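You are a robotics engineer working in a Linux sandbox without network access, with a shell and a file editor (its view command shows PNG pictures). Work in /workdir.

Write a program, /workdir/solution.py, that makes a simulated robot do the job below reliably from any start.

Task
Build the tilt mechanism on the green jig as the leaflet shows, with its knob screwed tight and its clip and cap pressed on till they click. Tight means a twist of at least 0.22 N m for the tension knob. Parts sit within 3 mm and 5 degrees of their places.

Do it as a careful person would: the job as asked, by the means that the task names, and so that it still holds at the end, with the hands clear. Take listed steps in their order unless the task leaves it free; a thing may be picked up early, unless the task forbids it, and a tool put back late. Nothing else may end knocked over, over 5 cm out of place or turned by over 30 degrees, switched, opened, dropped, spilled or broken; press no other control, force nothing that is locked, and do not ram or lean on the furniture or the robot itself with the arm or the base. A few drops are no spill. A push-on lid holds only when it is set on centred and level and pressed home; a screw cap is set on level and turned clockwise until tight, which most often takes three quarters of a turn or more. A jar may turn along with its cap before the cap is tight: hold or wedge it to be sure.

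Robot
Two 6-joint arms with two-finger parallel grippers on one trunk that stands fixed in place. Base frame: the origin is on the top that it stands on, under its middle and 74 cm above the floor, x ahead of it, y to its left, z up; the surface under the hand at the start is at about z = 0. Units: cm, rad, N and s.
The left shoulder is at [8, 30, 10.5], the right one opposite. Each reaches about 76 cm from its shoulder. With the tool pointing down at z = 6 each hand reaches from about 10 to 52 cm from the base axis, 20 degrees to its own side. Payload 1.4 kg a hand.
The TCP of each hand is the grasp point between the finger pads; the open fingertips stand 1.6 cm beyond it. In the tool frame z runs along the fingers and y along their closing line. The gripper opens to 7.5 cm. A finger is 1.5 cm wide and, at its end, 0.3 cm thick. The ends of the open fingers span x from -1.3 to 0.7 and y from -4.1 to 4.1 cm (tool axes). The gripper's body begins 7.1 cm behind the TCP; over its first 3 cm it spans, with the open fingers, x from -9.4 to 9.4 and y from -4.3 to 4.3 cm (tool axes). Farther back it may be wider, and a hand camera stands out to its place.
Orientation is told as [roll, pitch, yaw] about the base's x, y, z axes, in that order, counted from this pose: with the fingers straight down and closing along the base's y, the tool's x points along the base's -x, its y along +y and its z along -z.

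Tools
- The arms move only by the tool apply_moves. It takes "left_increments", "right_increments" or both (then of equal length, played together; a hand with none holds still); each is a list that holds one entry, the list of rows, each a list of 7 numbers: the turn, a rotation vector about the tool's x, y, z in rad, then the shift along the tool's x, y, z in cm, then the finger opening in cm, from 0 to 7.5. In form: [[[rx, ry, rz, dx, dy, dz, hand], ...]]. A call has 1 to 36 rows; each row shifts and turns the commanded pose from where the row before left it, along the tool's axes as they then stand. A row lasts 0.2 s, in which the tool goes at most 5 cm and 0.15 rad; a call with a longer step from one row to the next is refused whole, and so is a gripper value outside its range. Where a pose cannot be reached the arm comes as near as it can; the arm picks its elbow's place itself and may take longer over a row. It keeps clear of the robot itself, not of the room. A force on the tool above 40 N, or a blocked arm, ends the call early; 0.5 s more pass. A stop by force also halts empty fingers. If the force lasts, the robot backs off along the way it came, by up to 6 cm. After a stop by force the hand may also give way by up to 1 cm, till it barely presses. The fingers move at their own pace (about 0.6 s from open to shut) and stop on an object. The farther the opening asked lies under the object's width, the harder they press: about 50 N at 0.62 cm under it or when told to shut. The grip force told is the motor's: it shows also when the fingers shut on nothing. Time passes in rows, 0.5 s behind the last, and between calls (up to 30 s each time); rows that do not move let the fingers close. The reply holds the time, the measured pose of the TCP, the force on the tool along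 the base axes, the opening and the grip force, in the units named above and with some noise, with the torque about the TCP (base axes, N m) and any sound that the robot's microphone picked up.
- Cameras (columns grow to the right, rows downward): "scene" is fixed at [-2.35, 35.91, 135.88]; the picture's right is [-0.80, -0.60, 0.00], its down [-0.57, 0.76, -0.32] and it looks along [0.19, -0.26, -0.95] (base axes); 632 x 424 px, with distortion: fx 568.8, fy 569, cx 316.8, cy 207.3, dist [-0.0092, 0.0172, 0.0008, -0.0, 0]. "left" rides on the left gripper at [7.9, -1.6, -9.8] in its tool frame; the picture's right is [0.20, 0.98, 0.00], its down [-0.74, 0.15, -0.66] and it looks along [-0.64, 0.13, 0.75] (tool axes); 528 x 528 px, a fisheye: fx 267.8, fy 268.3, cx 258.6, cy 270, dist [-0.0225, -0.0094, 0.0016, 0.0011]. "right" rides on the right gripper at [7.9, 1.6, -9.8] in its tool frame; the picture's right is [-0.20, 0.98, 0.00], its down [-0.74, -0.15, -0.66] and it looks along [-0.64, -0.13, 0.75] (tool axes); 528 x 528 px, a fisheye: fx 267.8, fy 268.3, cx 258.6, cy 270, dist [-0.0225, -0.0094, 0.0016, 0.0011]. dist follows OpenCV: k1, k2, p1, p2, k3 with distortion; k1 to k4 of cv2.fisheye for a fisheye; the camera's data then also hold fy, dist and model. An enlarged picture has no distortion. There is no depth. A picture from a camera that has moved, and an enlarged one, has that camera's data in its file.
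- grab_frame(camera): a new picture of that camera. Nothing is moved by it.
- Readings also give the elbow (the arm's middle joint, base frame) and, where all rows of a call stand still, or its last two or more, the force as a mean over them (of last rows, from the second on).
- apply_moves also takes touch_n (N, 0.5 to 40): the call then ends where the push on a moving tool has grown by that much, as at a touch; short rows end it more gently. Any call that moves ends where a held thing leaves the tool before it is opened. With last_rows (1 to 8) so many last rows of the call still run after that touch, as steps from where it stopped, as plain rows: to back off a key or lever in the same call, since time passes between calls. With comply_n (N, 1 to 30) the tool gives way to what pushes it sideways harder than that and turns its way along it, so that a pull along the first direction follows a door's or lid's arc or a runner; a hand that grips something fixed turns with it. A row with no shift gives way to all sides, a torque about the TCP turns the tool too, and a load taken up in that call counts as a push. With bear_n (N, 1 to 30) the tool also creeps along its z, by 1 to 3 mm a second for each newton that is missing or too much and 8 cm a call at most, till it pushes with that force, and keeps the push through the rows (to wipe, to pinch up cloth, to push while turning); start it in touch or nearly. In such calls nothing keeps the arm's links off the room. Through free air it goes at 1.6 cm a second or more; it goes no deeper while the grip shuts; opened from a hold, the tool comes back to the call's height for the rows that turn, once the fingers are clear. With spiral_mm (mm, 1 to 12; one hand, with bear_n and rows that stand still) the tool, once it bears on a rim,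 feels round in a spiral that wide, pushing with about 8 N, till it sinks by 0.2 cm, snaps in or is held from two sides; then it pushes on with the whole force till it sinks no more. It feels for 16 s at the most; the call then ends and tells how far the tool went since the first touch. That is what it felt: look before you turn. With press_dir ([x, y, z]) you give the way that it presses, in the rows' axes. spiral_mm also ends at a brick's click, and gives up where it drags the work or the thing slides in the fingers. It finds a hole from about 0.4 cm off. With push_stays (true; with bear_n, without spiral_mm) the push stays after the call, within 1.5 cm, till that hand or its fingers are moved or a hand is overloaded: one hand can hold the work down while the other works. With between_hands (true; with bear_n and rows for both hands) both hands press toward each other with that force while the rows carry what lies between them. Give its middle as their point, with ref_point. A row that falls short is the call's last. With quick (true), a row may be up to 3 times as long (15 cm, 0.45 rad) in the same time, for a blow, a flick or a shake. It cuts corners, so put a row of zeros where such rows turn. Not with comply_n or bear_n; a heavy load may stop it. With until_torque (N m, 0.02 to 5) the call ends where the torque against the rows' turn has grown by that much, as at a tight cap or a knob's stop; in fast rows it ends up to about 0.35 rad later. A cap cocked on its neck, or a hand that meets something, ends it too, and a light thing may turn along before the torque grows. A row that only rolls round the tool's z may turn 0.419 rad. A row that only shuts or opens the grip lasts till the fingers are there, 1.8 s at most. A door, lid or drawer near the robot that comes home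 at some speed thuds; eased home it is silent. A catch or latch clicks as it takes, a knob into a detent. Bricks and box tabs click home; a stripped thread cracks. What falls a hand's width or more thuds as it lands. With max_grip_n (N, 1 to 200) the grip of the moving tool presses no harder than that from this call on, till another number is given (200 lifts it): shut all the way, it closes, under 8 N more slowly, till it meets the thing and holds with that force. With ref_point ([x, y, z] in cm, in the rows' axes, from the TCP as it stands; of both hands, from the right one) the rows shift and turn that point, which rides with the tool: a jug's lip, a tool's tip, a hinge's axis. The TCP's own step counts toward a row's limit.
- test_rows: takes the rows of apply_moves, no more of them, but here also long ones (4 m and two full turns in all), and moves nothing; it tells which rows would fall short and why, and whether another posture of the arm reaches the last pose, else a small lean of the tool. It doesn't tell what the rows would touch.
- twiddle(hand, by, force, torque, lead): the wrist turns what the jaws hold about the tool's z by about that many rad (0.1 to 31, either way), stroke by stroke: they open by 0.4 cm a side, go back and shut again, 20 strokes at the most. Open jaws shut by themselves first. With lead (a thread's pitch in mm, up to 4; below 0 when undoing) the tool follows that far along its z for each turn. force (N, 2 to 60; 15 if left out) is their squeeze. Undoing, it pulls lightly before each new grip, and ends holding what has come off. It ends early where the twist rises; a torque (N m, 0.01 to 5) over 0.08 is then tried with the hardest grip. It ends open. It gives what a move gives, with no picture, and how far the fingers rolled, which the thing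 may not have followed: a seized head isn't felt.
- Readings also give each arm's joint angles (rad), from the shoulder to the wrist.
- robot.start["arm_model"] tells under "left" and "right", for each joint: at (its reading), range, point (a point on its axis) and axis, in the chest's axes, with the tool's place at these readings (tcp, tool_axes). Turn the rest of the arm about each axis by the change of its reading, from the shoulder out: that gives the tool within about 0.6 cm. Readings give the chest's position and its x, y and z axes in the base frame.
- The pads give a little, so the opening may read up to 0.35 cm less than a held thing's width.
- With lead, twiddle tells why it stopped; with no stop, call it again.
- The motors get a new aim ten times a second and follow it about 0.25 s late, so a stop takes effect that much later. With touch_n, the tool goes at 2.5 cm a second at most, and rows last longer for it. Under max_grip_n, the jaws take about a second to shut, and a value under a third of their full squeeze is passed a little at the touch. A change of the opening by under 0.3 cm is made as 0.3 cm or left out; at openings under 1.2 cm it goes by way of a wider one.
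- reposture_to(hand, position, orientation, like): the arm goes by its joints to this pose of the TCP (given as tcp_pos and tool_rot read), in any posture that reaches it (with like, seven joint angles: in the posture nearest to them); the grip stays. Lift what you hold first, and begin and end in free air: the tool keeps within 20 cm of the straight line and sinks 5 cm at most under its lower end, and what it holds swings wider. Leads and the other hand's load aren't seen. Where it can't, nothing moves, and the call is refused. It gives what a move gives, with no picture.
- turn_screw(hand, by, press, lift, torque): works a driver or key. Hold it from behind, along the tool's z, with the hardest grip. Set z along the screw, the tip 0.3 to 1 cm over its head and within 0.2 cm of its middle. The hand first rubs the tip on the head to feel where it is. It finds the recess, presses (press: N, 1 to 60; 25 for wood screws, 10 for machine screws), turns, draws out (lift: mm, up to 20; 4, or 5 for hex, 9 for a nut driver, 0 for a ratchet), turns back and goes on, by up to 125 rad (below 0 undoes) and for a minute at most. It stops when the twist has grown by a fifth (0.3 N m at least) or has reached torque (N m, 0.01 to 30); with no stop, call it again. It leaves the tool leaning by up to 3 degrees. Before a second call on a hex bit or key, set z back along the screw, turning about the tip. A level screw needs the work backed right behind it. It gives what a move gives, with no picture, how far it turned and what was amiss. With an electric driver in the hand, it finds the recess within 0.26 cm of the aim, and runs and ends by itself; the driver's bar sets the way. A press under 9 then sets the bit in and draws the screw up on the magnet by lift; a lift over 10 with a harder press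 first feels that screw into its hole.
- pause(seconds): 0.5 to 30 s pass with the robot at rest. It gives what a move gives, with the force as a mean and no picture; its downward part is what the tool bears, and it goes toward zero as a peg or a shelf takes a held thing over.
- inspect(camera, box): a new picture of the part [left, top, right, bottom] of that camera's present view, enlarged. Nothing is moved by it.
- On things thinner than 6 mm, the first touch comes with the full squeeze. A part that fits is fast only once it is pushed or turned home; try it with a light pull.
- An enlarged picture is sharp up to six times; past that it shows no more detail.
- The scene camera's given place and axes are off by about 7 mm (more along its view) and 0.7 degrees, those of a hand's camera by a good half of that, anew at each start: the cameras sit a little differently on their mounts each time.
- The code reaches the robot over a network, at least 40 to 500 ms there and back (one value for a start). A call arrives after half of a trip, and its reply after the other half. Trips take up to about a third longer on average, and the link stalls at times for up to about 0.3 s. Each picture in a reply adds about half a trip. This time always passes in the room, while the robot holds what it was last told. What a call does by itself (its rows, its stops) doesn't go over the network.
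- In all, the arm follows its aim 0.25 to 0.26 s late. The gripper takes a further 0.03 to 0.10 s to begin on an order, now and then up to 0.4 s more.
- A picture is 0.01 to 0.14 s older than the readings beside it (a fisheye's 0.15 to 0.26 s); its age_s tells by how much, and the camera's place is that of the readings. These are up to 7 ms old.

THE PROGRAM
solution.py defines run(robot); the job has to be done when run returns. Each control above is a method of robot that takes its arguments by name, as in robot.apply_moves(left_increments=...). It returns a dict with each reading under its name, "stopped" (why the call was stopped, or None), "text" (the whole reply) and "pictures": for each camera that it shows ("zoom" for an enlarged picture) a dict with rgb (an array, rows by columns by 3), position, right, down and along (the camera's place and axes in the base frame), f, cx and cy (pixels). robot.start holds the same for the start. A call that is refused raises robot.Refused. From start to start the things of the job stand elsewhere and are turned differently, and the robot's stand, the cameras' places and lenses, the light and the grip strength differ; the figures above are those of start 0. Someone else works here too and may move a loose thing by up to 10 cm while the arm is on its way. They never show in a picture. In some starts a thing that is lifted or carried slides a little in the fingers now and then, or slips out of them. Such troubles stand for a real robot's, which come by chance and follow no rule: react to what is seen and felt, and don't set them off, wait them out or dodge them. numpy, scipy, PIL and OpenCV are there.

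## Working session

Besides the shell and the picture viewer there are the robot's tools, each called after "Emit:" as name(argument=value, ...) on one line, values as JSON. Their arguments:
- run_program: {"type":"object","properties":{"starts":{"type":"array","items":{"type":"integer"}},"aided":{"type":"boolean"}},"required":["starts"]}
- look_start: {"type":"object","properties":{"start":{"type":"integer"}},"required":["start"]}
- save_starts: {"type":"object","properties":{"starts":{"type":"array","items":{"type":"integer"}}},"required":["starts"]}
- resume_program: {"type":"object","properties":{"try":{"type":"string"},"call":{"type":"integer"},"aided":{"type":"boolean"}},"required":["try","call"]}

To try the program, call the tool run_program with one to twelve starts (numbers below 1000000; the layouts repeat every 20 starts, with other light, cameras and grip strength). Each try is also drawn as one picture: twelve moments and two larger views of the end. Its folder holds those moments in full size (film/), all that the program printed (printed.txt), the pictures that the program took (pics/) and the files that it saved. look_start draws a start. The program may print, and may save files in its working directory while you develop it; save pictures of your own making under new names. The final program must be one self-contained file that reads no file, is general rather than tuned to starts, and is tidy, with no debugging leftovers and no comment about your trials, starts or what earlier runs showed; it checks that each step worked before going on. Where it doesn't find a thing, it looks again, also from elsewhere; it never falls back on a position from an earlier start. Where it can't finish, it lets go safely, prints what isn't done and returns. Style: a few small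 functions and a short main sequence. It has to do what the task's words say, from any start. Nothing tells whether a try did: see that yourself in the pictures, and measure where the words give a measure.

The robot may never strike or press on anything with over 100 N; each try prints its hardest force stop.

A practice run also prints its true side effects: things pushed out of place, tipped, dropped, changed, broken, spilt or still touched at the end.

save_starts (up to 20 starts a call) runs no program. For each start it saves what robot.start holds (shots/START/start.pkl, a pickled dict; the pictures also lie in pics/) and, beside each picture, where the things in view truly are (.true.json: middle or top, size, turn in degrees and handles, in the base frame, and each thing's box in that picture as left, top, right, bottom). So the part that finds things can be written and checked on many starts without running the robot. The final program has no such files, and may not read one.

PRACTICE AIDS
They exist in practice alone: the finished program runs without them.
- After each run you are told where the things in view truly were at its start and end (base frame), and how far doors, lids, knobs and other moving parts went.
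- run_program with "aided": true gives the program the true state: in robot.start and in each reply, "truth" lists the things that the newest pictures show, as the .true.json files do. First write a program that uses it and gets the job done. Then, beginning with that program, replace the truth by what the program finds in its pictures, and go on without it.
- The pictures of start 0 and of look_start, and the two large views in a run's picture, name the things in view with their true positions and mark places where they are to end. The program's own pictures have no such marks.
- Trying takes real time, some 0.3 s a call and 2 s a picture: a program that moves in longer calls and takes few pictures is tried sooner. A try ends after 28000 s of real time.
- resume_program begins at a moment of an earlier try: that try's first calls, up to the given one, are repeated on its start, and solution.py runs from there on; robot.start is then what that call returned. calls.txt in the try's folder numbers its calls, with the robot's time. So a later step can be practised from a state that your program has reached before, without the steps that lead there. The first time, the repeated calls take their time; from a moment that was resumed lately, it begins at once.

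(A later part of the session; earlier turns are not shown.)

```bash
cd /workdir; cat src/c_models.py src/d_arm.py
```

```text
# ---------------------------------------------------------------- the hand, the jig and the parts

STUD = np.array([0.0, -6.2, 0.0])
STUD_TOP = 12.1
PIVOT = np.array([0.0, -0.47, 4.0])


@functools.lru_cache(maxsize=None)
def hand_shape(width, side):
    """The gripper at this opening with its camera, in the tool's frame; only the fingers have marks."""
    hand = Shape()
    for way in (-1, 1):
        def at(x, out, z):
            return np.array([x, way * (width / 2 + out), z])
        hand.line(at(0.5, 0, 1.6), at(-0.48, 0, 1.6), pitch=0.1).line(at(-0.48, 0, 1.6), at(-2.51, 0, -0.9), pitch=0.15)
        hand.line(at(0.66, 0, 1.6), at(0.66, 0.26, 1.6), pitch=0.08)
        hand.line(at(0.7, 0.31, 1.4), at(0.7, 0.754, -1.164), pitch=0.15)
        hand.line(at(0.7, 0.754, -1.164), at(0.77, 1.449, -3), pitch=0.15)
        tip, waist, root = ([at(x, out, z) for x in xs for out in outs] for z, xs, outs in (
            (1.6, (-0.48, 0.66), (0, 0.26)), (-1.16, (-2.72, 0.7), (0, 0.75)), (-6, (-9, 0.75), (0.2, 2.6))))
        hand.solid(np.array(tip + waist)).solid(np.array(waist + root))
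    hand.block((-9.5, 0.7), (-4.3, 4.3), (-9, -6.4)).block((-8, -1), (-3.2, 3.2), (-18, -9))
    return hand


def camera_shape(side):
    return Shape().block((6, 11.2), (-1.6 * side - 2.2, -1.6 * side + 2.2), (-13.5, -8.2))


def jig_shape():
    green, white = np.array([-0.8, 1.2, -0.4]), np.full(3, 0.58)
    jig = Shape().block((-8.98, 8.98), (-11.98, 11.98), (0.06, 0.95)).block((-7.6, 7.6), (-10.2, 10.2), (0.9, 1.3))
    jig.slab(rectangle(0, 0, 9.0, 11.98), 0.09, 0.93, green).slab(rectangle(0, 0, 7.6, 10.2), 1.0, 1.3, -green)
    jig.loop(rectangle(-5.2, -5.5, 0.815, 2.216, 1.32), white, 0.2)
    for x, y in rectangle(0, 0, 6.0, 8.8):
        jig.ring((x, y, 2.1), 0.2, tint=white)
    for way in (-1, 1):
        jig.solid(np.array([(way * x, PIVOT[1] + y, z) for x in (2.93, 3.3)
                            for y, z in ((-2.6, 1.3), (2.6, 1.3), (-1.5, 5.3), (1.5, 5.3))]))
    jig.ring(STUD + 2.8 * Z, 1.11, tint=white)
    return jig.round([(0.395, 2.8), (0.395, STUD_TOP - 0.1), (0.3, STUD_TOP)], middle=STUD)


def washer_shape(radius, height, hole, bevel):
    washer = Shape().round([(radius, bevel), (radius, height - bevel)])
    return washer.ring(Z * (height - bevel), hole)


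def cup_shape():
    cup = Shape().tube(Z * 0.03, Z * 1.15, 2.1).ring(Z * 0.03, 2.1).ring(Z * 1.15, 2.1)
    cup.ring(Z * 1.2, 1.877).ring(Z * 1.1, 1.777).ring(Z * 0.3, 0.464)
    spokes = circle(Z, 12)
    for start, end in zip(spokes, np.roll(spokes, 1, axis=0)):
        cup.solid(np.array([radius * spoke + Z * z for spoke in (start, end) for radius in (1.85, 2.1) for z in (0.1, 1.12)]))
    return cup.solid(np.vstack([2.1 * spokes + Z * z for z in (0.03, 0.27)]))


def spring_shape():
    return Shape().round([(1.7, 0.24), (1.7, 3.76)]).ring(Z * 3.76, 1.2)


def knob_shape():
    angles = np.arange(48) * np.pi / 24
    spokes = np.c_[np.cos(angles), np.sin(angles), np.zeros(48)]
    knob = Shape().ring(Z * 3.0, 1.128)
    for radius, z in ((2.4, 0.02), (2.4, 2.79), (2.2, 3.0)):
        knob.loop(spokes * (radius + 0.094 * np.cos(8 * angles))[:, None] + Z * z)
    for spoke in spokes[::6]:
        knob.tube(1.77 * spoke + Z * 0.1, 1.77 * spoke + Z * 2.7, 0.725)
    return knob.solid(np.vstack([radius * spokes[::6] + Z * z for radius, z in ((2.47, 0), (2.47, 2.75), (2.25, 2.97))]))


def cap_shape():
    return Shape().round([(1.6, 0.79), (1.6, 1.59), (1.4, 1.8)]).round([(1.03, 0.08), (1.03, 0.79)])


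def housing_shape():
    housing = Shape().prism(rectangle(-6.255, 0, 8.615, 2.8), 0.03, 2.58).ring(Z * 2.58, 0.43)
    housing.round([(1.865, 2.58), (1.865, 5.19)], middle=-10.14 * X).ring((-10.14, 0, 5.19), 1.508)
    return housing.ring((-5.7, -2.8, 1.25), 0.43, Y).ring((-5.7, 2.8, 1.25), 0.43, Y)


def lever_shape():
    lever = Shape().prism(rectangle(0, 0, 1.1, 0.985), 0.03, 1.35)
    for start, end in ((-9.1, -1.1), (1.1, 2.86)):
        lever.round([(0.37, start), (0.37, end)], X, 0.7 * Z)
    paddle = [(-9.1, -0.87), (-9.1, 0.87), (-13.07, 1.43), (-13.95, 0.75), (-13.95, -0.75), (-13.07, -1.43)]
    return lever.prism(np.array(paddle), 0.1, 1.33, uprights=False)


def pin_shape():
    pin = Shape().round([(0.79, -1.475), (0.9, -1.37), (0.9, -0.08)], X).round([(0.403, 0), (0.403, 6.72)], X)
    return pin.round([(0.288, 6.72), (0.288, 7.59)], X).round([(0.403, 7.59), (0.403, 7.7), (0.2, 8.25)], X)


def clip_shape():
    clip = Shape().prism(rectangle(0, 0, 0.594, 1.186), 4.456, 5.58).prism(rectangle(0, 0, 0.329, 1.2), 3.054, 4.456)
    for way in (-1, 1):
        clip.prism(rectangle(0, way * 0.755, 0.329, 0.445), 0.0, 3.054)
    return clip


class Hold:
    """A way to hold a part: where the fingertips' middle comes on it, its width there, the yaws and leans."""

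    def __init__(self, tips, width, yaws=np.arange(24) * np.pi / 12, leans=(0.05, 0.15, 0.25, 0.35, 0.45, 0.55), cost=0.0):
        self.tips, self.width, self.yaws, self.leans, self.cost = tips, width, yaws, leans, cost


class Part:
    """A part: its shape, its seat on the jig, the step at which it enters there, and the ways to hold it."""

    def __init__(self, name, shape, seat, entry, holds, symmetry=1, lying=0.0):
        self.name, self.shape, self.seat, self.entry, self.holds = name, shape, seat, np.array(entry, float), holds
        self.symmetry, self.lying = symmetry, lying


ROUND = 24
BOTH_WAYS = (0.0, np.pi)
JIG = jig_shape()
STOP = Part("rubber stop", washer_shape(1.1, 1.5, 0.4, 0.1), flat((0, 7.4, 1.3)), 1.1 * Z, [Hold(0.45 * Z, 2.2)], ROUND)
LEVER = Part("height lever", lever_shape(), flat((0, 4.02, 1.3)), 1.35 * Z,
             [Hold(0.35 * Z, 1.97, BOTH_WAYS, (0.15, 0.25))])
HOUSING = Part("rocker housing", housing_shape(), flat(STUD + 2.8 * Z, -np.pi / 2), (STUD_TOP - 2.8) * Z,
               [Hold((-10.1, 0, 0.7), 5.6, BOTH_WAYS), Hold((-10.14, 0, 3.0), 3.73, cost=1.0)])
PIN = Part("pivot pin", pin_shape(), flat(PIVOT - 3.3 * X), -8.25 * X, [Hold((-1.0, 0, -0.55), 1.8, (0.0,), (0.45, 0.55))],
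           lying=2.6)
CLIP = Part("pin clip", clip_shape(), flat(PIVOT * Y + (3.85, 0, 1.3)), 4.0 * Z,
            [Hold(4.6 * Z, 2.37, BOTH_WAYS), Hold(4.6 * Z, 1.19, (-np.pi / 2, np.pi / 2), cost=0.5)], 2, lying=1.0)
CUP = Part("spring cup", cup_shape(), flat(STUD + 5.38 * Z), (STUD_TOP - 5.38) * Z, [Hold(0.35 * Z, 4.2)], ROUND)
SPRING = Part("tension spring", spring_shape(), flat(STUD + 5.68 * Z), (STUD_TOP - 5.68) * Z, [Hold(1.4 * Z, 3.4)], ROUND)
DISC = Part("thrust disc", washer_shape(1.9, 0.9, 0.43, 0.08), flat(STUD + 9.68 * Z), (STUD_TOP - 9.68) * Z,
            [Hold(0.3 * Z, 3.8)], ROUND)
KNOB = Part("tension knob", knob_shape(), flat(STUD + 10.58 * Z), (STUD_TOP - 10.58) * Z,
            [Hold(0.6 * Z, 4.99, np.arange(8) * np.pi / 4)], 8)
CAP = Part("knob cap", cap_shape(), flat(STUD + 12.8 * Z), 0.8 * Z, [Hold(1.0 * Z, 3.2)], ROUND)
PARTS = [STOP, LEVER, HOUSING, PIN, CLIP, CUP, SPRING, DISC, KNOB, CAP]


# ---------------------------------------------------------------- arms

FLAW_SPREAD = np.r_[[0.04] * 6, 1e-4, [7e-4] * 3, [2e-3] * 2, [0.007] * 3, [0.6] * 3, 0.002, 0.002, 0.02, 1.5, 1.5, 0.1]
VIEW_SPREAD = np.r_[[0.004] * 3, [0.1] * 3]


class Chain:
    """An arm's nominal kinematics in the base frame, for many postures at once."""

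    def __init__(self, model, chest):
        used = np.any(model["axis"], axis=1)
        self.rest, self.limits = np.array(model["at"])[used], np.array(model["range"])[used]
        self.points = carry(chest, np.array(model["point"])[used])
        self.axes = np.array(model["axis"])[used] @ chest[:3, :3].T
        self.axes /= norm(self.axes, axis=1, keepdims=True)
        self.tool = chest @ pose(model["tcp"], squared(model["tool_axes"]))
        self.twists = np.zeros((6, 4, 4))
        for twist, point, axis in zip(self.twists, self.points, self.axes):
            twist[:3, :3], twist[:3, 3] = np.cross(np.eye(3), axis), np.cross(point, axis)

    def links(self, joints):
        """The points on the joints' axes, these axes, and the tool's pose."""
        angles = (joints - self.rest)[..., None, None]
        turns = np.eye(4) + np.sin(angles) * self.twists + (1 - np.cos(angles)) * (self.twists @ self.twists)
        for joint in range(1, 6):
            turns[..., joint, :, :] = turns[..., joint - 1, :, :] @ turns[..., joint, :, :]
        points = (turns[..., :3, :3] @ self.points[..., None])[..., 0] + turns[..., :3, 3]
        return points, (turns[..., :3, :3] @ self.axes[..., None])[..., 0], turns[..., 5, :, :] @ self.tool

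    def forward(self, joints):
        """The tool's pose, and for each joint how it turns and shifts the tool."""
        points, axes, tool = self.links(joints)
        return tool, np.concatenate([axes, np.cross(axes, tool[..., None, :3, 3] - points)], axis=-1)

    def solve(self, goals, joints, forward=None):
        """Joint angles for these poses, and how far they stay inside their limits (-1 if there are none)."""
        weights = np.r_[[20.0] * 3, [1.0] * 3]
        for _ in range(25):
            tool, rates = (forward or self.forward)(joints)
            miss, rates = gap(tool, goals) * weights, rates * weights
            if np.abs(miss).max() < 1e-3:
                break
            step = np.linalg.solve(rates @ np.swapaxes(rates, -1, -2) + np.eye(6), rates @ miss[..., None])[..., 0]
            joints = joints + step / np.maximum(1, np.abs(step).max(axis=-1, keepdims=True) / 0.4)
        slack = np.minimum(joints - self.limits[:, 0], self.limits[:, 1] - joints).min(axis=-1)
        return joints, np.where(norm(miss, axis=-1) < 0.02, slack, -1.0)

    def seeds(self, goals):
        """Rough joint angles for these poses of the base frame."""
        wrist = carry(inv(self.tool), self.points[5])
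        out = goals[..., :3, :3] @ wrist + goals[..., :3, 3] - self.points[0]
        bearing = np.arctan2(out[..., 1], out[..., 0])
        yaw = np.arctan2(-goals[..., 0, 1], goals[..., 1, 1])
        joints = np.broadcast_to(self.rest, bearing.shape + (6,)).copy()
        joints[..., 0] = bearing * self.axes[0, 2]
        joints[..., 5] = wrap(yaw - bearing) * self.axes[5, 2]
        return joints


class Arm:
    """One arm with its hand camera. What it sees of the jig and of its own fingers corrects its poses."""

    def __init__(self, robot, name):
        start = robot.start
        self.robot, self.name, self.side = robot, name, 1 if name == "left" else -1
        self.chain = Chain(start["arm_model"][name], pose(start["chest position"], squared(start["chest axes"])))
        self.base, self.flaws, self.views, self.finger_fit = np.eye(4), np.zeros(24), [], None
        self.joints, self.grip = self.chain.rest, start[name + "_grip_width"]
        self.read(start)
        self.aim = self.reading
        self.lens = start["pictures"][name]
        self.given_mount = inv(self.reading) @ camera_pose(self.lens)

    def read(self, reply):
        axes = Rotation.from_euler("xyz", reply[self.name + "_tool_rot"]).as_matrix() @ DOWN
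        self.reading = pose(reply[self.name + "_tcp_pos"], axes)
        self.joints = self.chain.solve(self.reading, np.delete(reply[self.name + "_joint angles"], 2))[0]
        self.width, self.force = reply[self.name + "_grip_width"], np.array(reply[self.name + "_ft_force"])
        self.reply = reply

    def forward(self, joints, flaws=None):
        """The tool's true pose: the joints have offsets and sag, and the jig is not quite where it seemed."""
        flaws = self.flaws if flaws is None else flaws
        sag = self.chain.forward(joints)[1][..., 5] * flaws[6:12]
        tool, rates = self.chain.forward(joints + flaws[:6] + sag)
        return nudged(self.base, flaws[18:]) @ tool, rates

    def mount(self, flaws=None):
        flaws = self.flaws if flaws is None else flaws
        return inv(nudged(np.eye(4), flaws[12:18])) @ self.given_mount

    @property
    def tool(self):
        return self.forward(self.joints)[0]

    def solve(self, goals, joints=None):
        return self.chain.solve(goals, self.chain.seeds(inv(self.base) @ goals) if joints is None else joints, self.forward)

    def calibrate(self):
        """Fits the flaws to all views of the jig and to the view of the fingers."""
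        def misses(scaled):
            flaws, result = scaled * FLAW_SPREAD, [scaled]
            if self.views:
                joints, cameras = (np.array(column) for column in zip(*self.views))
                result.append((gap(self.forward(joints, flaws)[0], cameras @ inv(self.mount(flaws))) / VIEW_SPREAD).ravel())
            if self.finger_fit:
                weights = np.linalg.cholesky(inv(self.finger_fit.covariance + np.diag(VIEW_SPREAD / 10) ** 2)).T
                result.append(weights @ gap(nudged(np.eye(4), flaws[12:18]), self.finger_fit.pose))
            return np.concatenate(result)
        self.flaws = least_squares(misses, self.flaws / FLAW_SPREAD, loss="soft_l1", f_scale=3.0, max_nfev=20).x * FLAW_SPREAD

    def look(self, point=None, radius=0.0):
        """A picture of the hand camera: the whole one, or enlarged around a point."""
        tool = self.tool
        camera = tool @ self.mount()
        if point is None:
            data = self.robot.grab_frame(camera=self.name)["pictures"][self.name]
        else:
            local = carry(inv(camera), [point])
            size = np.array(self.lens["rgb"].shape[1::-1])
            half = np.clip(self.lens["f"] * radius / norm(local), size.min() / 12, size.min() / 3)
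            middle = np.clip(lens_pixels(self.lens, local)[0], half, size - half)
            box = np.r_[middle - half, middle + half].round().astype(int).tolist()
            data = self.robot.inspect(camera=self.name, box=box)["pictures"]["zoom"]
        return Picture(data, camera, [(hand_shape(round(self.width, 1), self.side), tool)])

    def rest(self, seconds=0.5):
        self.read(self.robot.pause(seconds=seconds))

    def play(self, aims, **options):
        """Leads the commanded pose through these nominal poses; tells whether it got through unstopped."""
        for first in range(0, len(aims), 36):
            rows = []
            for aim in aims[first:first + 36]:
                step = inv(self.aim) @ aim
                rows.append([*rotvec(step).tolist(), *step[:3, 3].tolist(), float(self.grip)])
                self.aim = aim
            self.read(self.robot.apply_moves(**{self.name + "_increments": [rows]}, **options))
            if self.reply["stopped"] or np.abs(gap(self.aim, self.reading) * [20, 20, 20, 1, 1, 1]).max() > 3.0:
                self.aim = self.reading
                return False
        return True

    def swing(self, postures, pace=3.0):
        """Goes through these postures, straight in the joints."""
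        aims, here = [], self.chain.solve(self.aim, self.joints)[0]
        for posture in postures:
            probe = self.chain.forward(np.linspace(here, posture, 13))[0]
            steps = gap(probe[:-1], probe[1:])
            count = 12 * max(norm(steps[:, :3], axis=1).max() / 0.11, norm(steps[:, 3:], axis=1).max() / pace)
            aims += list(self.chain.forward(np.linspace(here, posture, int(count) + 2)[1:])[0])
            here = posture
        return self.play(aims)

    def error(self, goal):
        """The step from the pose that is read now to the one that would be read at the goal."""
        return gap(self.reading, self.chain.forward(self.solve(goal, self.joints)[0])[0])

    def move(self, step, pace=1.5, **options):
        count = int(max(norm(step[3:]) / pace, norm(step[:3]) / 0.08)) + 1
        return self.play([nudged(self.aim, step * row / count) for row in range(1, count + 1)], **options)

    def glide(self, goal, pace=1.5, **options):
        """Goes straight to the goal, leaving behind whatever the arm pressed with."""
        return self.move(self.error(goal) + gap(self.aim, self.reading), pace, **options)

    def settle(self, goal, within=0.1, weights=np.ones(3), pace=1.5):
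        """Glides to the goal and makes up for the joints' friction, in half steps since they stick and slip."""
        free = norm(self.error(goal)[3:]) < 0.4 or self.glide(goal, pace)
        for _ in range(7):
            error = self.error(goal)
            if not free or norm(error * np.r_[4, 4, 4, weights]) < within:
                break
            free = self.move(0.55 * error)
        return free

    def fingers(self, opening, **options):
        self.grip = float(np.clip(opening, 0, 7.5))
        return self.play([self.aim], **options)
```

```bash
cd /workdir; cat src/f_plan.py src/g_cell.py
```

```text
# ---------------------------------------------------------------- planning

TIPS = np.array([0.2, 0.0, 1.6])
HOVER = 6.5
CAMERAS = {side: camera_shape(side) for side in (1, -1)}


def robot_shape():
    """The mast and the arms' feet, in the base frame."""
    body = Shape().round([(6.5, 0), (6.5, 3)]).round([(3.5, 3), (3.5, 40)])
    for y in (-30, 30):
        body.round([(6.0, 0), (6.0, 15)], middle=np.array([6, y, 0]))
    return body


def leaflet_shape():
    return Shape().solid(np.array([(x, y, z) for y in (-22, 22) for x, z in ((13, 0), (21, 26.5), (32, 0))]))


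def clearance(tools, movers, obstacles):
    """For each tool pose, the least distance of the shapes that ride with the tool from the obstacle points."""
    result = np.empty(len(tools))
    for index, tool in enumerate(tools):
        near = carry(inv(tool), obstacles[norm(obstacles - tool[:3, 3], axis=1) < 22])
        result[index] = min(shape.distance(carry(inv(place), near)).min(initial=9.0) for shape, place in movers)
    return result


def strain(arm, tools, raised, width, obstacles):
    """How awkward these tool poses are, each with its raised twin; infinite where the arm can't take them."""
    joints, slack = arm.solve(tools)
    slack = np.minimum(slack, arm.solve(raised, joints)[1])
    cost = np.full(len(tools), np.inf)
    good = slack > 0.05
    hand = [(hand_shape(round(width, 1), arm.side), np.eye(4)), (CAMERAS[arm.side], np.eye(4))]
    room = np.minimum(*(clearance(poses[good], hand, obstacles) for poses in (tools, raised)))
    cost[good] = (10 * np.maximum(0, 0.2 - slack[good]) + 0.15 * np.abs(joints[good, 5]) ** 2
                  + 1.5 * np.maximum(0, 1.0 - room) + 40 * np.maximum(0, 0.1 - room))
    return cost


def grasps_of(hold):
    """The tool's poses in the part's frame, by yaw in steps of 15 degrees and by lean."""
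    return np.array([[hand_pose(hold.tips, step * np.pi / 12, lean) @ pose(-TIPS) for lean in hold.leans]
                     for step in range(ROUND)])


def hold_costs(arm, part, hold, place, lift, play, obstacles):
    """The strain of each grasp of this hold on the part at this place, at its best among the part's symmetries."""
    grasps = grasps_of(hold)
    steps = np.round(np.multiply(hold.yaws, 12 / np.pi)).astype(int) % ROUND
    tools = (place @ grasps[steps]).reshape(-1, 4, 4)
    costs = np.full(grasps.shape[:2], np.inf)
    costs[steps] = strain(arm, tools, shifted(tools, lift), min(7.5, hold.width + play), obstacles).reshape(len(steps), -1)
    return costs


def among_symmetries(part, costs):
    return np.min([np.roll(costs, turn * ROUND // part.symmetry, axis=0) for turn in range(part.symmetry)], axis=0)


class Plan:
    """Which arm takes a part, and how."""

    def __init__(self, cost=np.inf, arm=None, hold=None, grasp=None):
        self.cost, self.arm, self.hold, self.grasp = cost, arm, hold, grasp


def plan_carry(arms, part, start, goal, lift, obstacles):
    """The easiest way to take the part at start and bring it to goal, coming from goal + lift."""
    best = Plan()
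    for arm, hold in itertools.product(arms, part.holds):
        costs = hold_costs(arm, part, hold, start, HOVER * Z, 2.0, obstacles)
        if np.isfinite(costs).any():
            costs += among_symmetries(part, hold_costs(arm, part, hold, goal, lift, 0.6, obstacles))
            costs += hold.cost + np.array(hold.leans)
            index = np.unravel_index(np.argmin(costs), costs.shape)
            if costs[index] < best.cost:
                best = Plan(costs[index], arm, hold, grasps_of(hold)[index])
    return best


def route(arm, goal, load, obstacles):
    """Postures that lead to the goal over all obstacles, rising no more than that takes."""
    end, slack = arm.solve(goal)
    if slack < 0:
        raise Trouble(f"the {arm.name} arm can't reach its goal")
    movers = [(hand_shape(round(arm.width, 1), arm.side), np.eye(4)), (CAMERAS[arm.side], np.eye(4))] + load
    best = (-np.inf, [end])
    for first, second in sorted(itertools.product(np.arange(5) * 0.11, repeat=2), key=sum):
        postures = [np.maximum(joints - rise * np.eye(6)[1], arm.chain.limits[:, 0] + 0.05)
                    for joints, rise in ((arm.joints, first), (end, second))] + [end]
        tools = arm.forward(np.vstack([np.linspace(a, b, 2 + int(np.abs(b - a).max() / 0.06))
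                                       for a, b in zip([arm.joints] + postures, postures)]))[0]
        height = np.min([(tools @ place @ np.c_[shape.skin, np.ones(len(shape.skin))].T)[:, 2].min(axis=1)
                         for shape, place in movers], axis=0)
        room = np.minimum(clearance(tools, movers, obstacles), height - 2.0)
        away = [norm(gap(ending, tools) * [8, 8, 8, 1, 1, 1], axis=1) for ending in tools[[0, -1]]]
        needed = np.minimum(2.0, np.minimum(room[0] + 0.25 * away[0], room[-1] + 0.25 * away[1]) - 0.3)
        best = max(best, ((room - needed).min(), postures), key=lambda option: option[0])
        if best[0] > 0:
            break
    return best[1]


# ---------------------------------------------------------------- the work cell

LOOSE = np.r_[[0.01] * 2, 0.3, [3.0] * 2, 0.15]
FIXED = np.r_[[0.02] * 3, [0.5] * 3]
IN_HAND = np.array([0.01, 0.03, 0.02, 0.15, 0.03, 0.1])


class Cell:
    """The two arms, and where each part is believed to be."""

    def __init__(self, robot):
        self.robot = robot
        self.arms = [Arm(robot, "left"), Arm(robot, "right")]
        self.places, self.fitted = {}, []
        self.fixtures = []

    def shapes(self, but=None):
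        return [(JIG, np.eye(4))] + [(part.shape, place) for part, place in self.places.items() if part is not but]

    def obstacles(self, but=None):
        return np.vstack([carry(place, shape.skin) for shape, place in self.shapes(but) + self.fixtures])

    def travel(self, arm, goal, part=None, held=None):
        for other in self.arms:
            if other is not arm:
                self.park(other)
        arm.swing(route(arm, goal, [(part.shape, held)] if part else [], self.obstacles(part)))

    def park(self, arm):
        goal = arm.base @ hand_pose((8, 52 * arm.side, 17), 1.45 * arm.side, 0.2)
        if norm(gap(arm.tool, goal)[3:]) > 6:
            arm.swing(route(arm, goal, [], self.obstacles()))


def study_fingers(arm):
    """Finds how the hand camera sits, from pictures of the fingers."""
    for opening in (2.0, 4.0, 6.0):
        arm.fingers(opening)
        arm.rest()
        pictures = [Picture(picture.data, arm.given_mount) for picture in (arm.look(), arm.look(arm.tool[:3, 3], 4.5))]
        fit = locate(hand_shape(round(arm.width, 2), arm.side), pictures[::-1], np.eye(4), [0.007] * 3 + [0.8] * 3, 1.6)
        note("fingers", arm.name, fit.share, gap(np.eye(4), fit.pose), arm.width)
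        arm.finger_fit = max(fit, arm.finger_fit or fit, key=lambda one: one.share)
    arm.calibrate()


def viewpoints(cell, arm, count):
    """Tool poses from which the jig is seen, as unlike each other as the arm allows."""
    bearing = np.arctan2(*-carry(arm.base, arm.chain.points[0])[1::-1])
    tools = []
    for yaw, lean, roll, height in itertools.product((0, -0.5, 0.5, -1.0, 1.0), (0.35, 0.1, 0.55), (0, -0.3, 0.3), (24, 28)):
        axes = hand_pose(Z, bearing + yaw, lean)[:3, :3] @ rot(X * roll)
        ray = axes @ (-0.36, 0, 0.93)
        tools.append(pose(ray * height / ray[2] - axes @ arm.given_mount[:3, 3], axes))
    tools = np.array(tools)
    joints, slack = arm.solve(tools)
    hand = [(hand_shape(7.5, arm.side), np.eye(4)), (CAMERAS[arm.side], np.eye(4))]
    good = (slack > 0.08) & (tools[:, 2, 3] > 13) & (clearance(tools, hand, cell.obstacles()) > 4.5)
    tools, joints, chosen = tools[good], joints[good], [0]
    while len(chosen) < count:
        chosen.append(np.argmax(norm(joints[:, None] - joints[chosen], axis=2).min(axis=1)))
    return tools[chosen]


def study_jig(cell, arm):
    """Calibrates the arm on several views of the jig."""
    arm.fingers(7.5)
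    for tool in viewpoints(cell, arm, 7):
        cell.travel(arm, tool)
        arm.rest()
        picture = arm.look()
        fit = locate(JIG, [picture], np.eye(4), [0.1] * 3 + [3.0] * 3, 5.0 if len(arm.views) < 3 else 3.0, (0, -0.07, 0.07))
        note("view", arm.name, fit.share, gap(np.eye(4), fit.pose))
        if fit.share > 0.6:
            arm.views.append((arm.joints, inv(fit.pose) @ picture.pose))
            arm.calibrate()
    if len(arm.views) < 4:
        raise Trouble(f"the {arm.name} camera doesn't see the jig")


def sight(cell, arm, part, guess, reach, spread):
    """Fits a part near its guessed pose in new pictures of the hand camera."""
    arm.rest()
    middle = part.shape.skin.mean(axis=0)
    size = norm(part.shape.skin - middle, axis=1).max()
    pictures = [arm.look(carry(guess, middle), size + reach + 0.5)]
    if size > 5:
        pictures.insert(0, arm.look())
    turns = (0,) if part.symmetry == ROUND or reach < 0.8 else (0, -0.1, 0.1) if part.symmetry < 8 else (0, -0.26, 0.26)
    fit = locate(part.shape, pictures, guess, spread, reach, turns, cell.shapes(part))
    note("sight", part.name, fit.share, gap(guess, fit.pose), fit.pose[2, 3])
    show(pictures[-1], (part.shape, fit.pose))
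    return fit


def pick(cell, part, goal, lift):
    """Takes the part up in such a way that it can be brought to goal; gives the arm and the part's pose in the hand."""
    plan = plan_carry(cell.arms, part, cell.places[part], goal, lift, cell.obstacles(part))
    note("plan", part.name, plan.cost, plan.arm.name, plan.hold.width, heading(cell.places[part] @ plan.grasp @ pose(axes=DOWN)), np.arccos(-plan.grasp[2, 2]))
    arm = plan.arm
    arm.fingers(plan.hold.width + 2.0)
    cell.travel(arm, shifted(cell.places[part] @ plan.grasp, HOVER * Z))
    hover_hook(cell, arm, part, plan)
    for height, reach in ((1.8, 2.0), (0.0, 0.5)):
        fit = sight(cell, arm, part, cell.places[part], reach, LOOSE)
        place = fit.pose
        if part.symmetry == ROUND:
            place = place @ flat(yaw=heading(cell.places[part]) - heading(place))
        cell.places[part] = place
        arm.settle(shifted(place @ plan.grasp, height * Z), 0.3 if height else 0.1)
    held = inv(arm.tool) @ cell.places[part]
    arm.fingers(0)
    arm.rest()
    note("grip", arm.width, arm.reply[arm.name + "_gripper_force"], arm.force, held[:3, 3])
    held = shifted(held, -Y * carry(held, plan.hold.tips)[1])
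    arm.glide(shifted(arm.tool, HOVER * Z))
    fit = sight(cell, arm, part, arm.tool @ held, 0.5, turned_spread(arm.tool, IN_HAND))
    note("in hand", gap(held, inv(arm.tool) @ fit.pose), arm.width, arm.force)
    return arm, inv(arm.tool) @ fit.pose


def turned_spread(frame, spread):
    """The covariance, in the outer axes, of a spread that is told in the frame's axes."""
    turn = np.kron(np.eye(2), frame[:3, :3])
    return turn @ np.diag(spread ** 2) @ turn.T


def align(cell, arm, part, held, target, focus):
    """Brings the held part to its target by sight; gives its pose in the hand and the jig's pose as the arm sees it."""
    jig, across = np.eye(4), 1 - 0.7 * np.abs(part.entry) / norm(part.entry)
    arm.glide(shifted(target, 0.5 * part.entry / norm(part.entry)) @ inv(held), 1.0)
    for attempt in range(4):
        arm.rest()
        pictures = [arm.look(), arm.look(carry(jig @ target, focus), 4.0)]
        others = [(shape, jig @ place) for shape, place in cell.shapes(part)]
        seen = refine(JIG, pictures, jig, FIXED, (0.4, 0.25, 0.15, 0.1, 0.06, 0.05), others[1:] + [(part.shape, arm.tool @ held)])
        fit = refine(part.shape, pictures, arm.tool @ held, turned_spread(arm.tool, IN_HAND), (0.15, 0.1, 0.06, 0.05), others)
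        change = gap(held, inv(arm.tool) @ fit.pose)
        jig, held = seen.pose, inv(arm.tool) @ fit.pose
        miss = carry(fit.pose, focus) - carry(jig @ target, focus)
        note("align", seen.share, fit.share, "jig", gap(np.eye(4), jig), "held", change, "miss", miss)
        if attempt and norm(miss * across) < 0.12:
            break
        arm.settle(jig @ target @ inv(held), 0.07, across, 0.7)
    show(pictures[0], (JIG, jig), (part.shape, fit.pose))
    show(pictures[1], (JIG, jig), (part.shape, fit.pose))
    return held, jig


def push(arm, goal, way, lag=0.45, stride=0.3):
    """Pushes the tool along way toward the goal, until it gets there or trails its command by lag; gives what is left."""
    ahead = arm.error(shifted(arm.tool, way))[3:]
    for _ in range(60):
        left, behind = gap(arm.tool, goal)[3:] @ way, gap(arm.reading, arm.aim)[3:] @ ahead
        note("   push", left, "lag", behind, "off", gap(goal, arm.tool), arm.force)
        if left < 0 or behind > lag or not arm.move(np.r_[0, 0, 0, ahead * min(stride, lag + 0.15 - behind)], 0.3):
            break
    return left


def best_seat(cell, arm, part, held, lift):
    seats = np.array([part.seat @ flat(yaw=2 * np.pi * turn / part.symmetry) for turn in range(part.symmetry)])
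    tools = seats @ inv(held)
    return seats[np.argmin(strain(arm, tools, shifted(tools, lift), arm.width + 0.6, cell.obstacles(part)))]
```

```bash
cd /workdir; cat src/y_dev.py src/z1.py; cat dev/lg.py dev/ov.py dev/t2.py dev/t3.py
```

```text
import pickle as _pk, time as _tm, os as _os
np.set_printoptions(precision=2, suppress=True, linewidth=220)
_T0 = _tm.time(); _LOG = []; _N = [0]
def _fmt(a):
    if isinstance(a, np.ndarray):
        if a.shape == (6,): a = np.r_[np.degrees(a[:3]), a[3:]]
        return '[' + ' '.join(f'{v:.2f}' for v in a.ravel()) + ']'
    return f'{a:.2f}' if isinstance(a, float) else str(a)
def note(*args):
    with open('notes.txt', 'a') as f: f.write(f'{len(_LOG):4d} ' + ' '.join(_fmt(a) for a in args) + '\n')
def overlay(pic, *items):
    im = (255 * (pic.data['rgb'] / 255.) ** .7).astype(np.uint8)
    for j, (shape, T) in enumerate(items):
        m, uv, n = pic.outline(shape, T)
        for p, q in zip(uv, n):
            t = np.array([-q[1], q[0]]) * 1.0
            cv2.line(im, tuple(((p - t) * 16).astype(int)), tuple(((p + t) * 16).astype(int)), [(255, 0, 255), (0, 255, 255), (255, 255, 0)][j % 3], 1, cv2.LINE_AA, 4)
    return im
def show(pic, *items):
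    _os.makedirs('ov', exist_ok=True); _N[0] += 1
    cv2.imwrite(f'ov/{len(_LOG):04d}_{_N[0]:03d}.jpg', overlay(pic, *items)[:, :, ::-1], [1, 92])
class Spy:
    """Logs every call; can first replay the log of an earlier try."""
    def __init__(s, robot, replay=None, upto=0):
        s.robot, s.start, s.old = robot, robot.start, []
        if replay:
            s.start, old = _pk.load(open(replay, 'rb')); s.old = old[:upto]
        s.Refused = getattr(robot, 'Refused', Exception)
    def __getattr__(s, name):
        def call(**kw):
            if len(_LOG) < len(s.old):
                n, k, r = s.old[len(_LOG)]
                assert n == name, (len(_LOG), n, name)
                r = dict(r)
                if r.get('pictures'): r['pictures'] = {c: dict(p, rgb=cv2.imdecode(p['rgb'], 1)) for c, p in r['pictures'].items()}
            else:
                r = getattr(s.robot, name)(**kw)
            keep = dict(r)
            if r.get('pictures'): keep['pictures'] = {c: dict(p, rgb=cv2.imencode('.png', p['rgb'])[1]) for c, p in r['pictures'].items()}
            _LOG.append((name, kw, keep))
            extra = [l for l in r['text'].split('\n') if not l.startswith(('time', 'left_', 'right_', 'chest', 'left joints allow', 'right joints allow')) and l.strip()]
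            if name not in ('grab_frame', 'inspect') and extra: note('   >>', name, ' | '.join(extra)[:260])
            return r
        return call
    def save(s):
        _pk.dump((s.start, _LOG), open('calls.pkl', 'wb'))
        note('real time', _tm.time() - _T0, 'cpu', _tm.process_time())
def true_places(start):
    t = {x['name']: x for x in start['truth']}
    jig = pose([*t['mounting plate']['centre'][:2], 0]); out = {}
    for part in PARTS:
        x = t.get(part.name)
        if x is None: continue
        turn, off = {'height lever': (90, 5.4), 'rocker housing': (0, 6.3), 'pivot pin': (90, -3.35), 'pin clip': (90, 0)}.get(part.name, (0, 0))
        out[part] = inv(jig) @ flat([*x['centre'][:2], part.lying], np.radians(x['yaw'] + turn)) @ pose([off, 0, 0])
    return jig, out

def setup(robot):
    cell = Cell(robot)
    cell.jig, cell.places = true_places(robot.start)
    jig = cell.jig
    for arm in cell.arms: arm.base = inv(jig)
    cell.fixtures = [(robot_shape(), inv(jig)), (leaflet_shape(), np.eye(4))]
    for arm in cell.arms:
        cell.park(arm)
        study_fingers(arm)
    for arm in cell.arms:
        study_jig(cell, arm)
        note('flaws', arm.flaws / FLAW_SPREAD)
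    return cell

def hover_hook(cell, arm, part, plan):
    r = arm.robot.grab_frame(camera=arm.name)
    t = dict(r, truth=r['truth'] + [dict(name='mounting plate', centre=cell.jig[:3, 3])])
    now = true_places(t)[1].get(part)
    if now is not None and norm(gap(now, cell.places[part])[3:]) > 0.5:
        note('MOVED', part.name, gap(cell.places[part], now))
        cell.places[part] = now @ flat(yaw=heading(cell.places[part]) - heading(now)) if part.symmetry == ROUND else now
        cell.travel(arm, shifted(cell.places[part] @ plan.grasp, HOVER * Z))

def tell(arm, part):
    r = arm.robot.grab_frame(camera=arm.name)
    note('TRUTH', [(t['centre'], t['yaw'], t['tilt'], t['foot_top_z']) for t in r['truth'] if t['name'] == part.name])

def bring(cell, part):
    lift = part.entry * (1 + 0.35 / norm(part.entry))
    arm, held = pick(cell, part, part.seat, lift)
    seat = best_seat(cell, arm, part, held, lift)
    cell.travel(arm, shifted(seat, lift + (1.0 if lift[2] + seat[2, 3] > 10 else 3.0) * Z - 1.0 * X * (part is PIN)) @ inv(held), part, held)
    held, jig = align(cell, arm, part, held, shifted(seat, lift), 8.25 * X * (part is PIN))
    return arm, held, jig, seat

def leave(cell, arm, part, jig, seat):
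    arm.rest(); show(arm.look(carry(jig, seat[:3, 3]), 6), (JIG, jig), (part.shape, jig @ seat))
    arm.glide(arm.tool)
    arm.fingers(arm.width + 0.8)
    arm.glide(shifted(arm.tool, -1.0 * X * (part is PIN) + 2.5 * Z))
    cell.places[part] = seat
    sight(cell, arm, part, jig @ seat, 0.5, LOOSE)
    tell(arm, part)

def job(robot):
    cell = setup(robot)
    for part in PARTS[:8]:
        arm, held, jig, seat = bring(cell, part)
        way = -part.entry / norm(part.entry)
        push(arm, jig @ shifted(seat, 0.5 * way) @ inv(held), way, 1.2 if part is CLIP else 0.5, 0.5 if norm(part.entry) > 5 else 0.3)
        leave(cell, arm, part, jig, seat)
    arm, held, jig, seat = bring(cell, KNOB)
    push(arm, jig @ shifted(seat, -0.5 * Z) @ inv(held), -Z, 0.4)
    arm.rest(); show(arm.look(carry(jig, seat[:3, 3]), 6), (JIG, jig)); tell(arm, KNOB)

def run(robot):
    spy = Spy(robot)
    try: job(spy)
    finally: spy.save()
import sys,json,glob,pickle,time; sys.path.insert(0,'/workdir')
from solution import *
import solution as S
def rundir(run,start=None): return sorted(glob.glob(f'/workdir/runs/{int(run):03d}_start{"*" if start is None else start}'))[0]
def calls(run,start=None): return pickle.load(open(rundir(run,start)+'/calls.pkl','rb'))
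def reading(r,h): return pose(r[h+'_tcp_pos'],Rotation.from_euler('xyz',r[h+'_tool_rot']).as_matrix()@DOWN)
def dump(run,a,b,start=None,h=None):
    st,L=calls(run,start); prev={k:reading(L[a-1][2],k) for k in('left','right')}
    for i in range(a,b):
        n,kw,r=L[i]
        if n in('grab_frame','inspect'): continue
        hh=h or ('left' if 'left_increments' in kw else 'right' if 'right_increments' in kw else hh)
        T=prev[hh].copy(); rows=kw.get(hh+'_increments',[[]])[0]
        for row in rows: T=T@pose(row[3:6],rot(row[:3]))
        N=reading(r,hh)
        print(i+1,n[:5],len(rows),'cmd',S._fmt(gap(prev[hh],T)),'got',S._fmt(gap(prev[hh],N)),'F',r[hh+'_ft_force'],r[hh+'_wrist_torque'],'w',r[hh+'_grip_width'],'t',r['time'],'STOP' if r['stopped'] else ''); prev[hh]=N
def ortho(pic,origin,u,v,ur,vr,k,g=0.5):
    """picture of the plane origin + a*u + b*v, with grid ticks"""
    a=np.arange(ur[0],ur[1],1/k); b=np.arange(vr[1],vr[0],-1/k); A,B=np.meshgrid(a,b)
    P=np.array(origin,float)+A[...,None]*np.array(u,float)+B[...,None]*np.array(v,float)
    im=sample(pic.data['rgb'],pic.pixels(P).reshape(*A.shape,2)); im=(255*(im/255.)**g).astype(np.uint8)
    for t in np.arange(np.ceil(ur[0]*2)/2,ur[1],.5):
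        x=int((t-ur[0])*k); im[::6,x]=(255,0,255) if t%1==0 else (0,255,255)
        if t%1==0: cv2.putText(im,f'{t:.0f}',(x+2,im.shape[0]-4),0,.45,(255,255,0),1)
    for t in np.arange(np.ceil(vr[0]*2)/2,vr[1],.5):
        y=min(int((vr[1]-t)*k),im.shape[0]-1); im[y,::6]=(255,0,255) if t%1==0 else (0,255,255)
        if t%1==0: cv2.putText(im,f'{t:.0f}',(2,y-2),0,.45,(255,255,0),1)
    return im
if __name__=='__main__': dump(int(sys.argv[1]),int(sys.argv[2]),int(sys.argv[3]),sys.argv[5] if len(sys.argv)>5 else None,sys.argv[4])
"""ov.py RUN[:START] cols size FROM-TO|N ... : montage of overlays by call number"""
import sys,glob,cv2,os
sys.path.insert(0,'/workdir/dev')
from view import montage
run,*st=sys.argv[1].split(':')
d=sorted(glob.glob(f'/workdir/runs/{int(run):03d}_start{st[0] if st else "*"}'))[0] if run!='w' else '/tmp/w'
fs=[]
for a in sys.argv[4:]:
    lo,hi=(a.split('-')+[a])[:2]
    fs+=[f for f in sorted(glob.glob(d+'/ov/*.jpg')) if int(lo)<=int(os.path.basename(f)[:4])<=int(hi)]
montage([cv2.imread(f)[:,:,::-1] for f in fs],'/workdir/pics/a.png',int(sys.argv[2]),int(sys.argv[3]),[os.path.basename(f)[:4] for f in fs]); print(len(fs))
import sys,json,glob,pickle,time; sys.path.insert(0,'/workdir')
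from solution import *
class Rb: pass
def fake(s):
    rb=Rb(); rb.start=pickle.load(open(f'/workdir/shots/{s}/start.pkl','rb')); rb.start['truth']=json.load(open(glob.glob(f'/workdir/shots/{s}/pics/*scene*.true.json')[0]))['things']
    cell=Cell(rb); jig,cell.places=true_places(rb.start)
    for arm in cell.arms: arm.base=inv(jig)
    cell.fixtures=[(robot_shape(),inv(jig)),(leaflet_shape(),np.eye(4))]
    return cell
if __name__=='__main__':
  for s in range(20):
    cell=fake(s); out=[]; t=time.time()
    nv=[len(set(map(bytes,viewpoints(cell,a,7)))) for a in cell.arms]
    for part in PARTS:
        lift=part.entry*(1+.5/norm(part.entry))
        if part in cell.places:
            p=plan_carry(cell.arms,part,cell.places[part],part.seat,lift,cell.obstacles(part))
            out.append(f'{part.name.split()[1][:4]} {p.cost:4.1f}'+(f'{p.arm.name[0]}{np.arccos(-p.grasp[2,2]):.2f}'+('*' if p.hold.cost else ' ') if p.arm else '      '))
        cell.places[part]=part.seat
    print(f'{s:2d}',nv,'|'.join(out),round(time.time()-t))
from lg import *
import os; os.makedirs('/tmp/w',exist_ok=True); os.chdir('/tmp/w')
class Rb: pass
rb=Rb(); rb.start=None
spy=Spy(rb,rundir(9)+'/calls.pkl',10000)
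S.SIGHTS=[]
old=S.sight
def sight2(cell,arm,part,guess,reach,spread):
    f=old(cell,arm,part,guess,reach,spread); S.CELL=cell
    S.SIGHTS.append((part.name,arm.name,arm.joints,inv(arm.tool@arm.mount())@f.pose,f.share,len(S._LOG))); return f
S.sight=sight2
olda=S.refine; S.JV=[]
def refine2(shape,pictures,frame,spread,*a,**k):
    f=olda(shape,pictures,frame,spread,*a,**k)
    if shape is JIG and len(pictures)==2: S.JV.append((S.CELL.arms[0].joints,inv(f.pose)@pictures[0].pose))
    return f
S.refine=refine2
S.job(spy)
pickle.dump(([(a.views,a.finger_fit.pose,a.finger_fit.covariance,a.base) for a in S.CELL.arms],S.SIGHTS,S.JV),open('/workdir/dev/t3.pkl','wb'))
```

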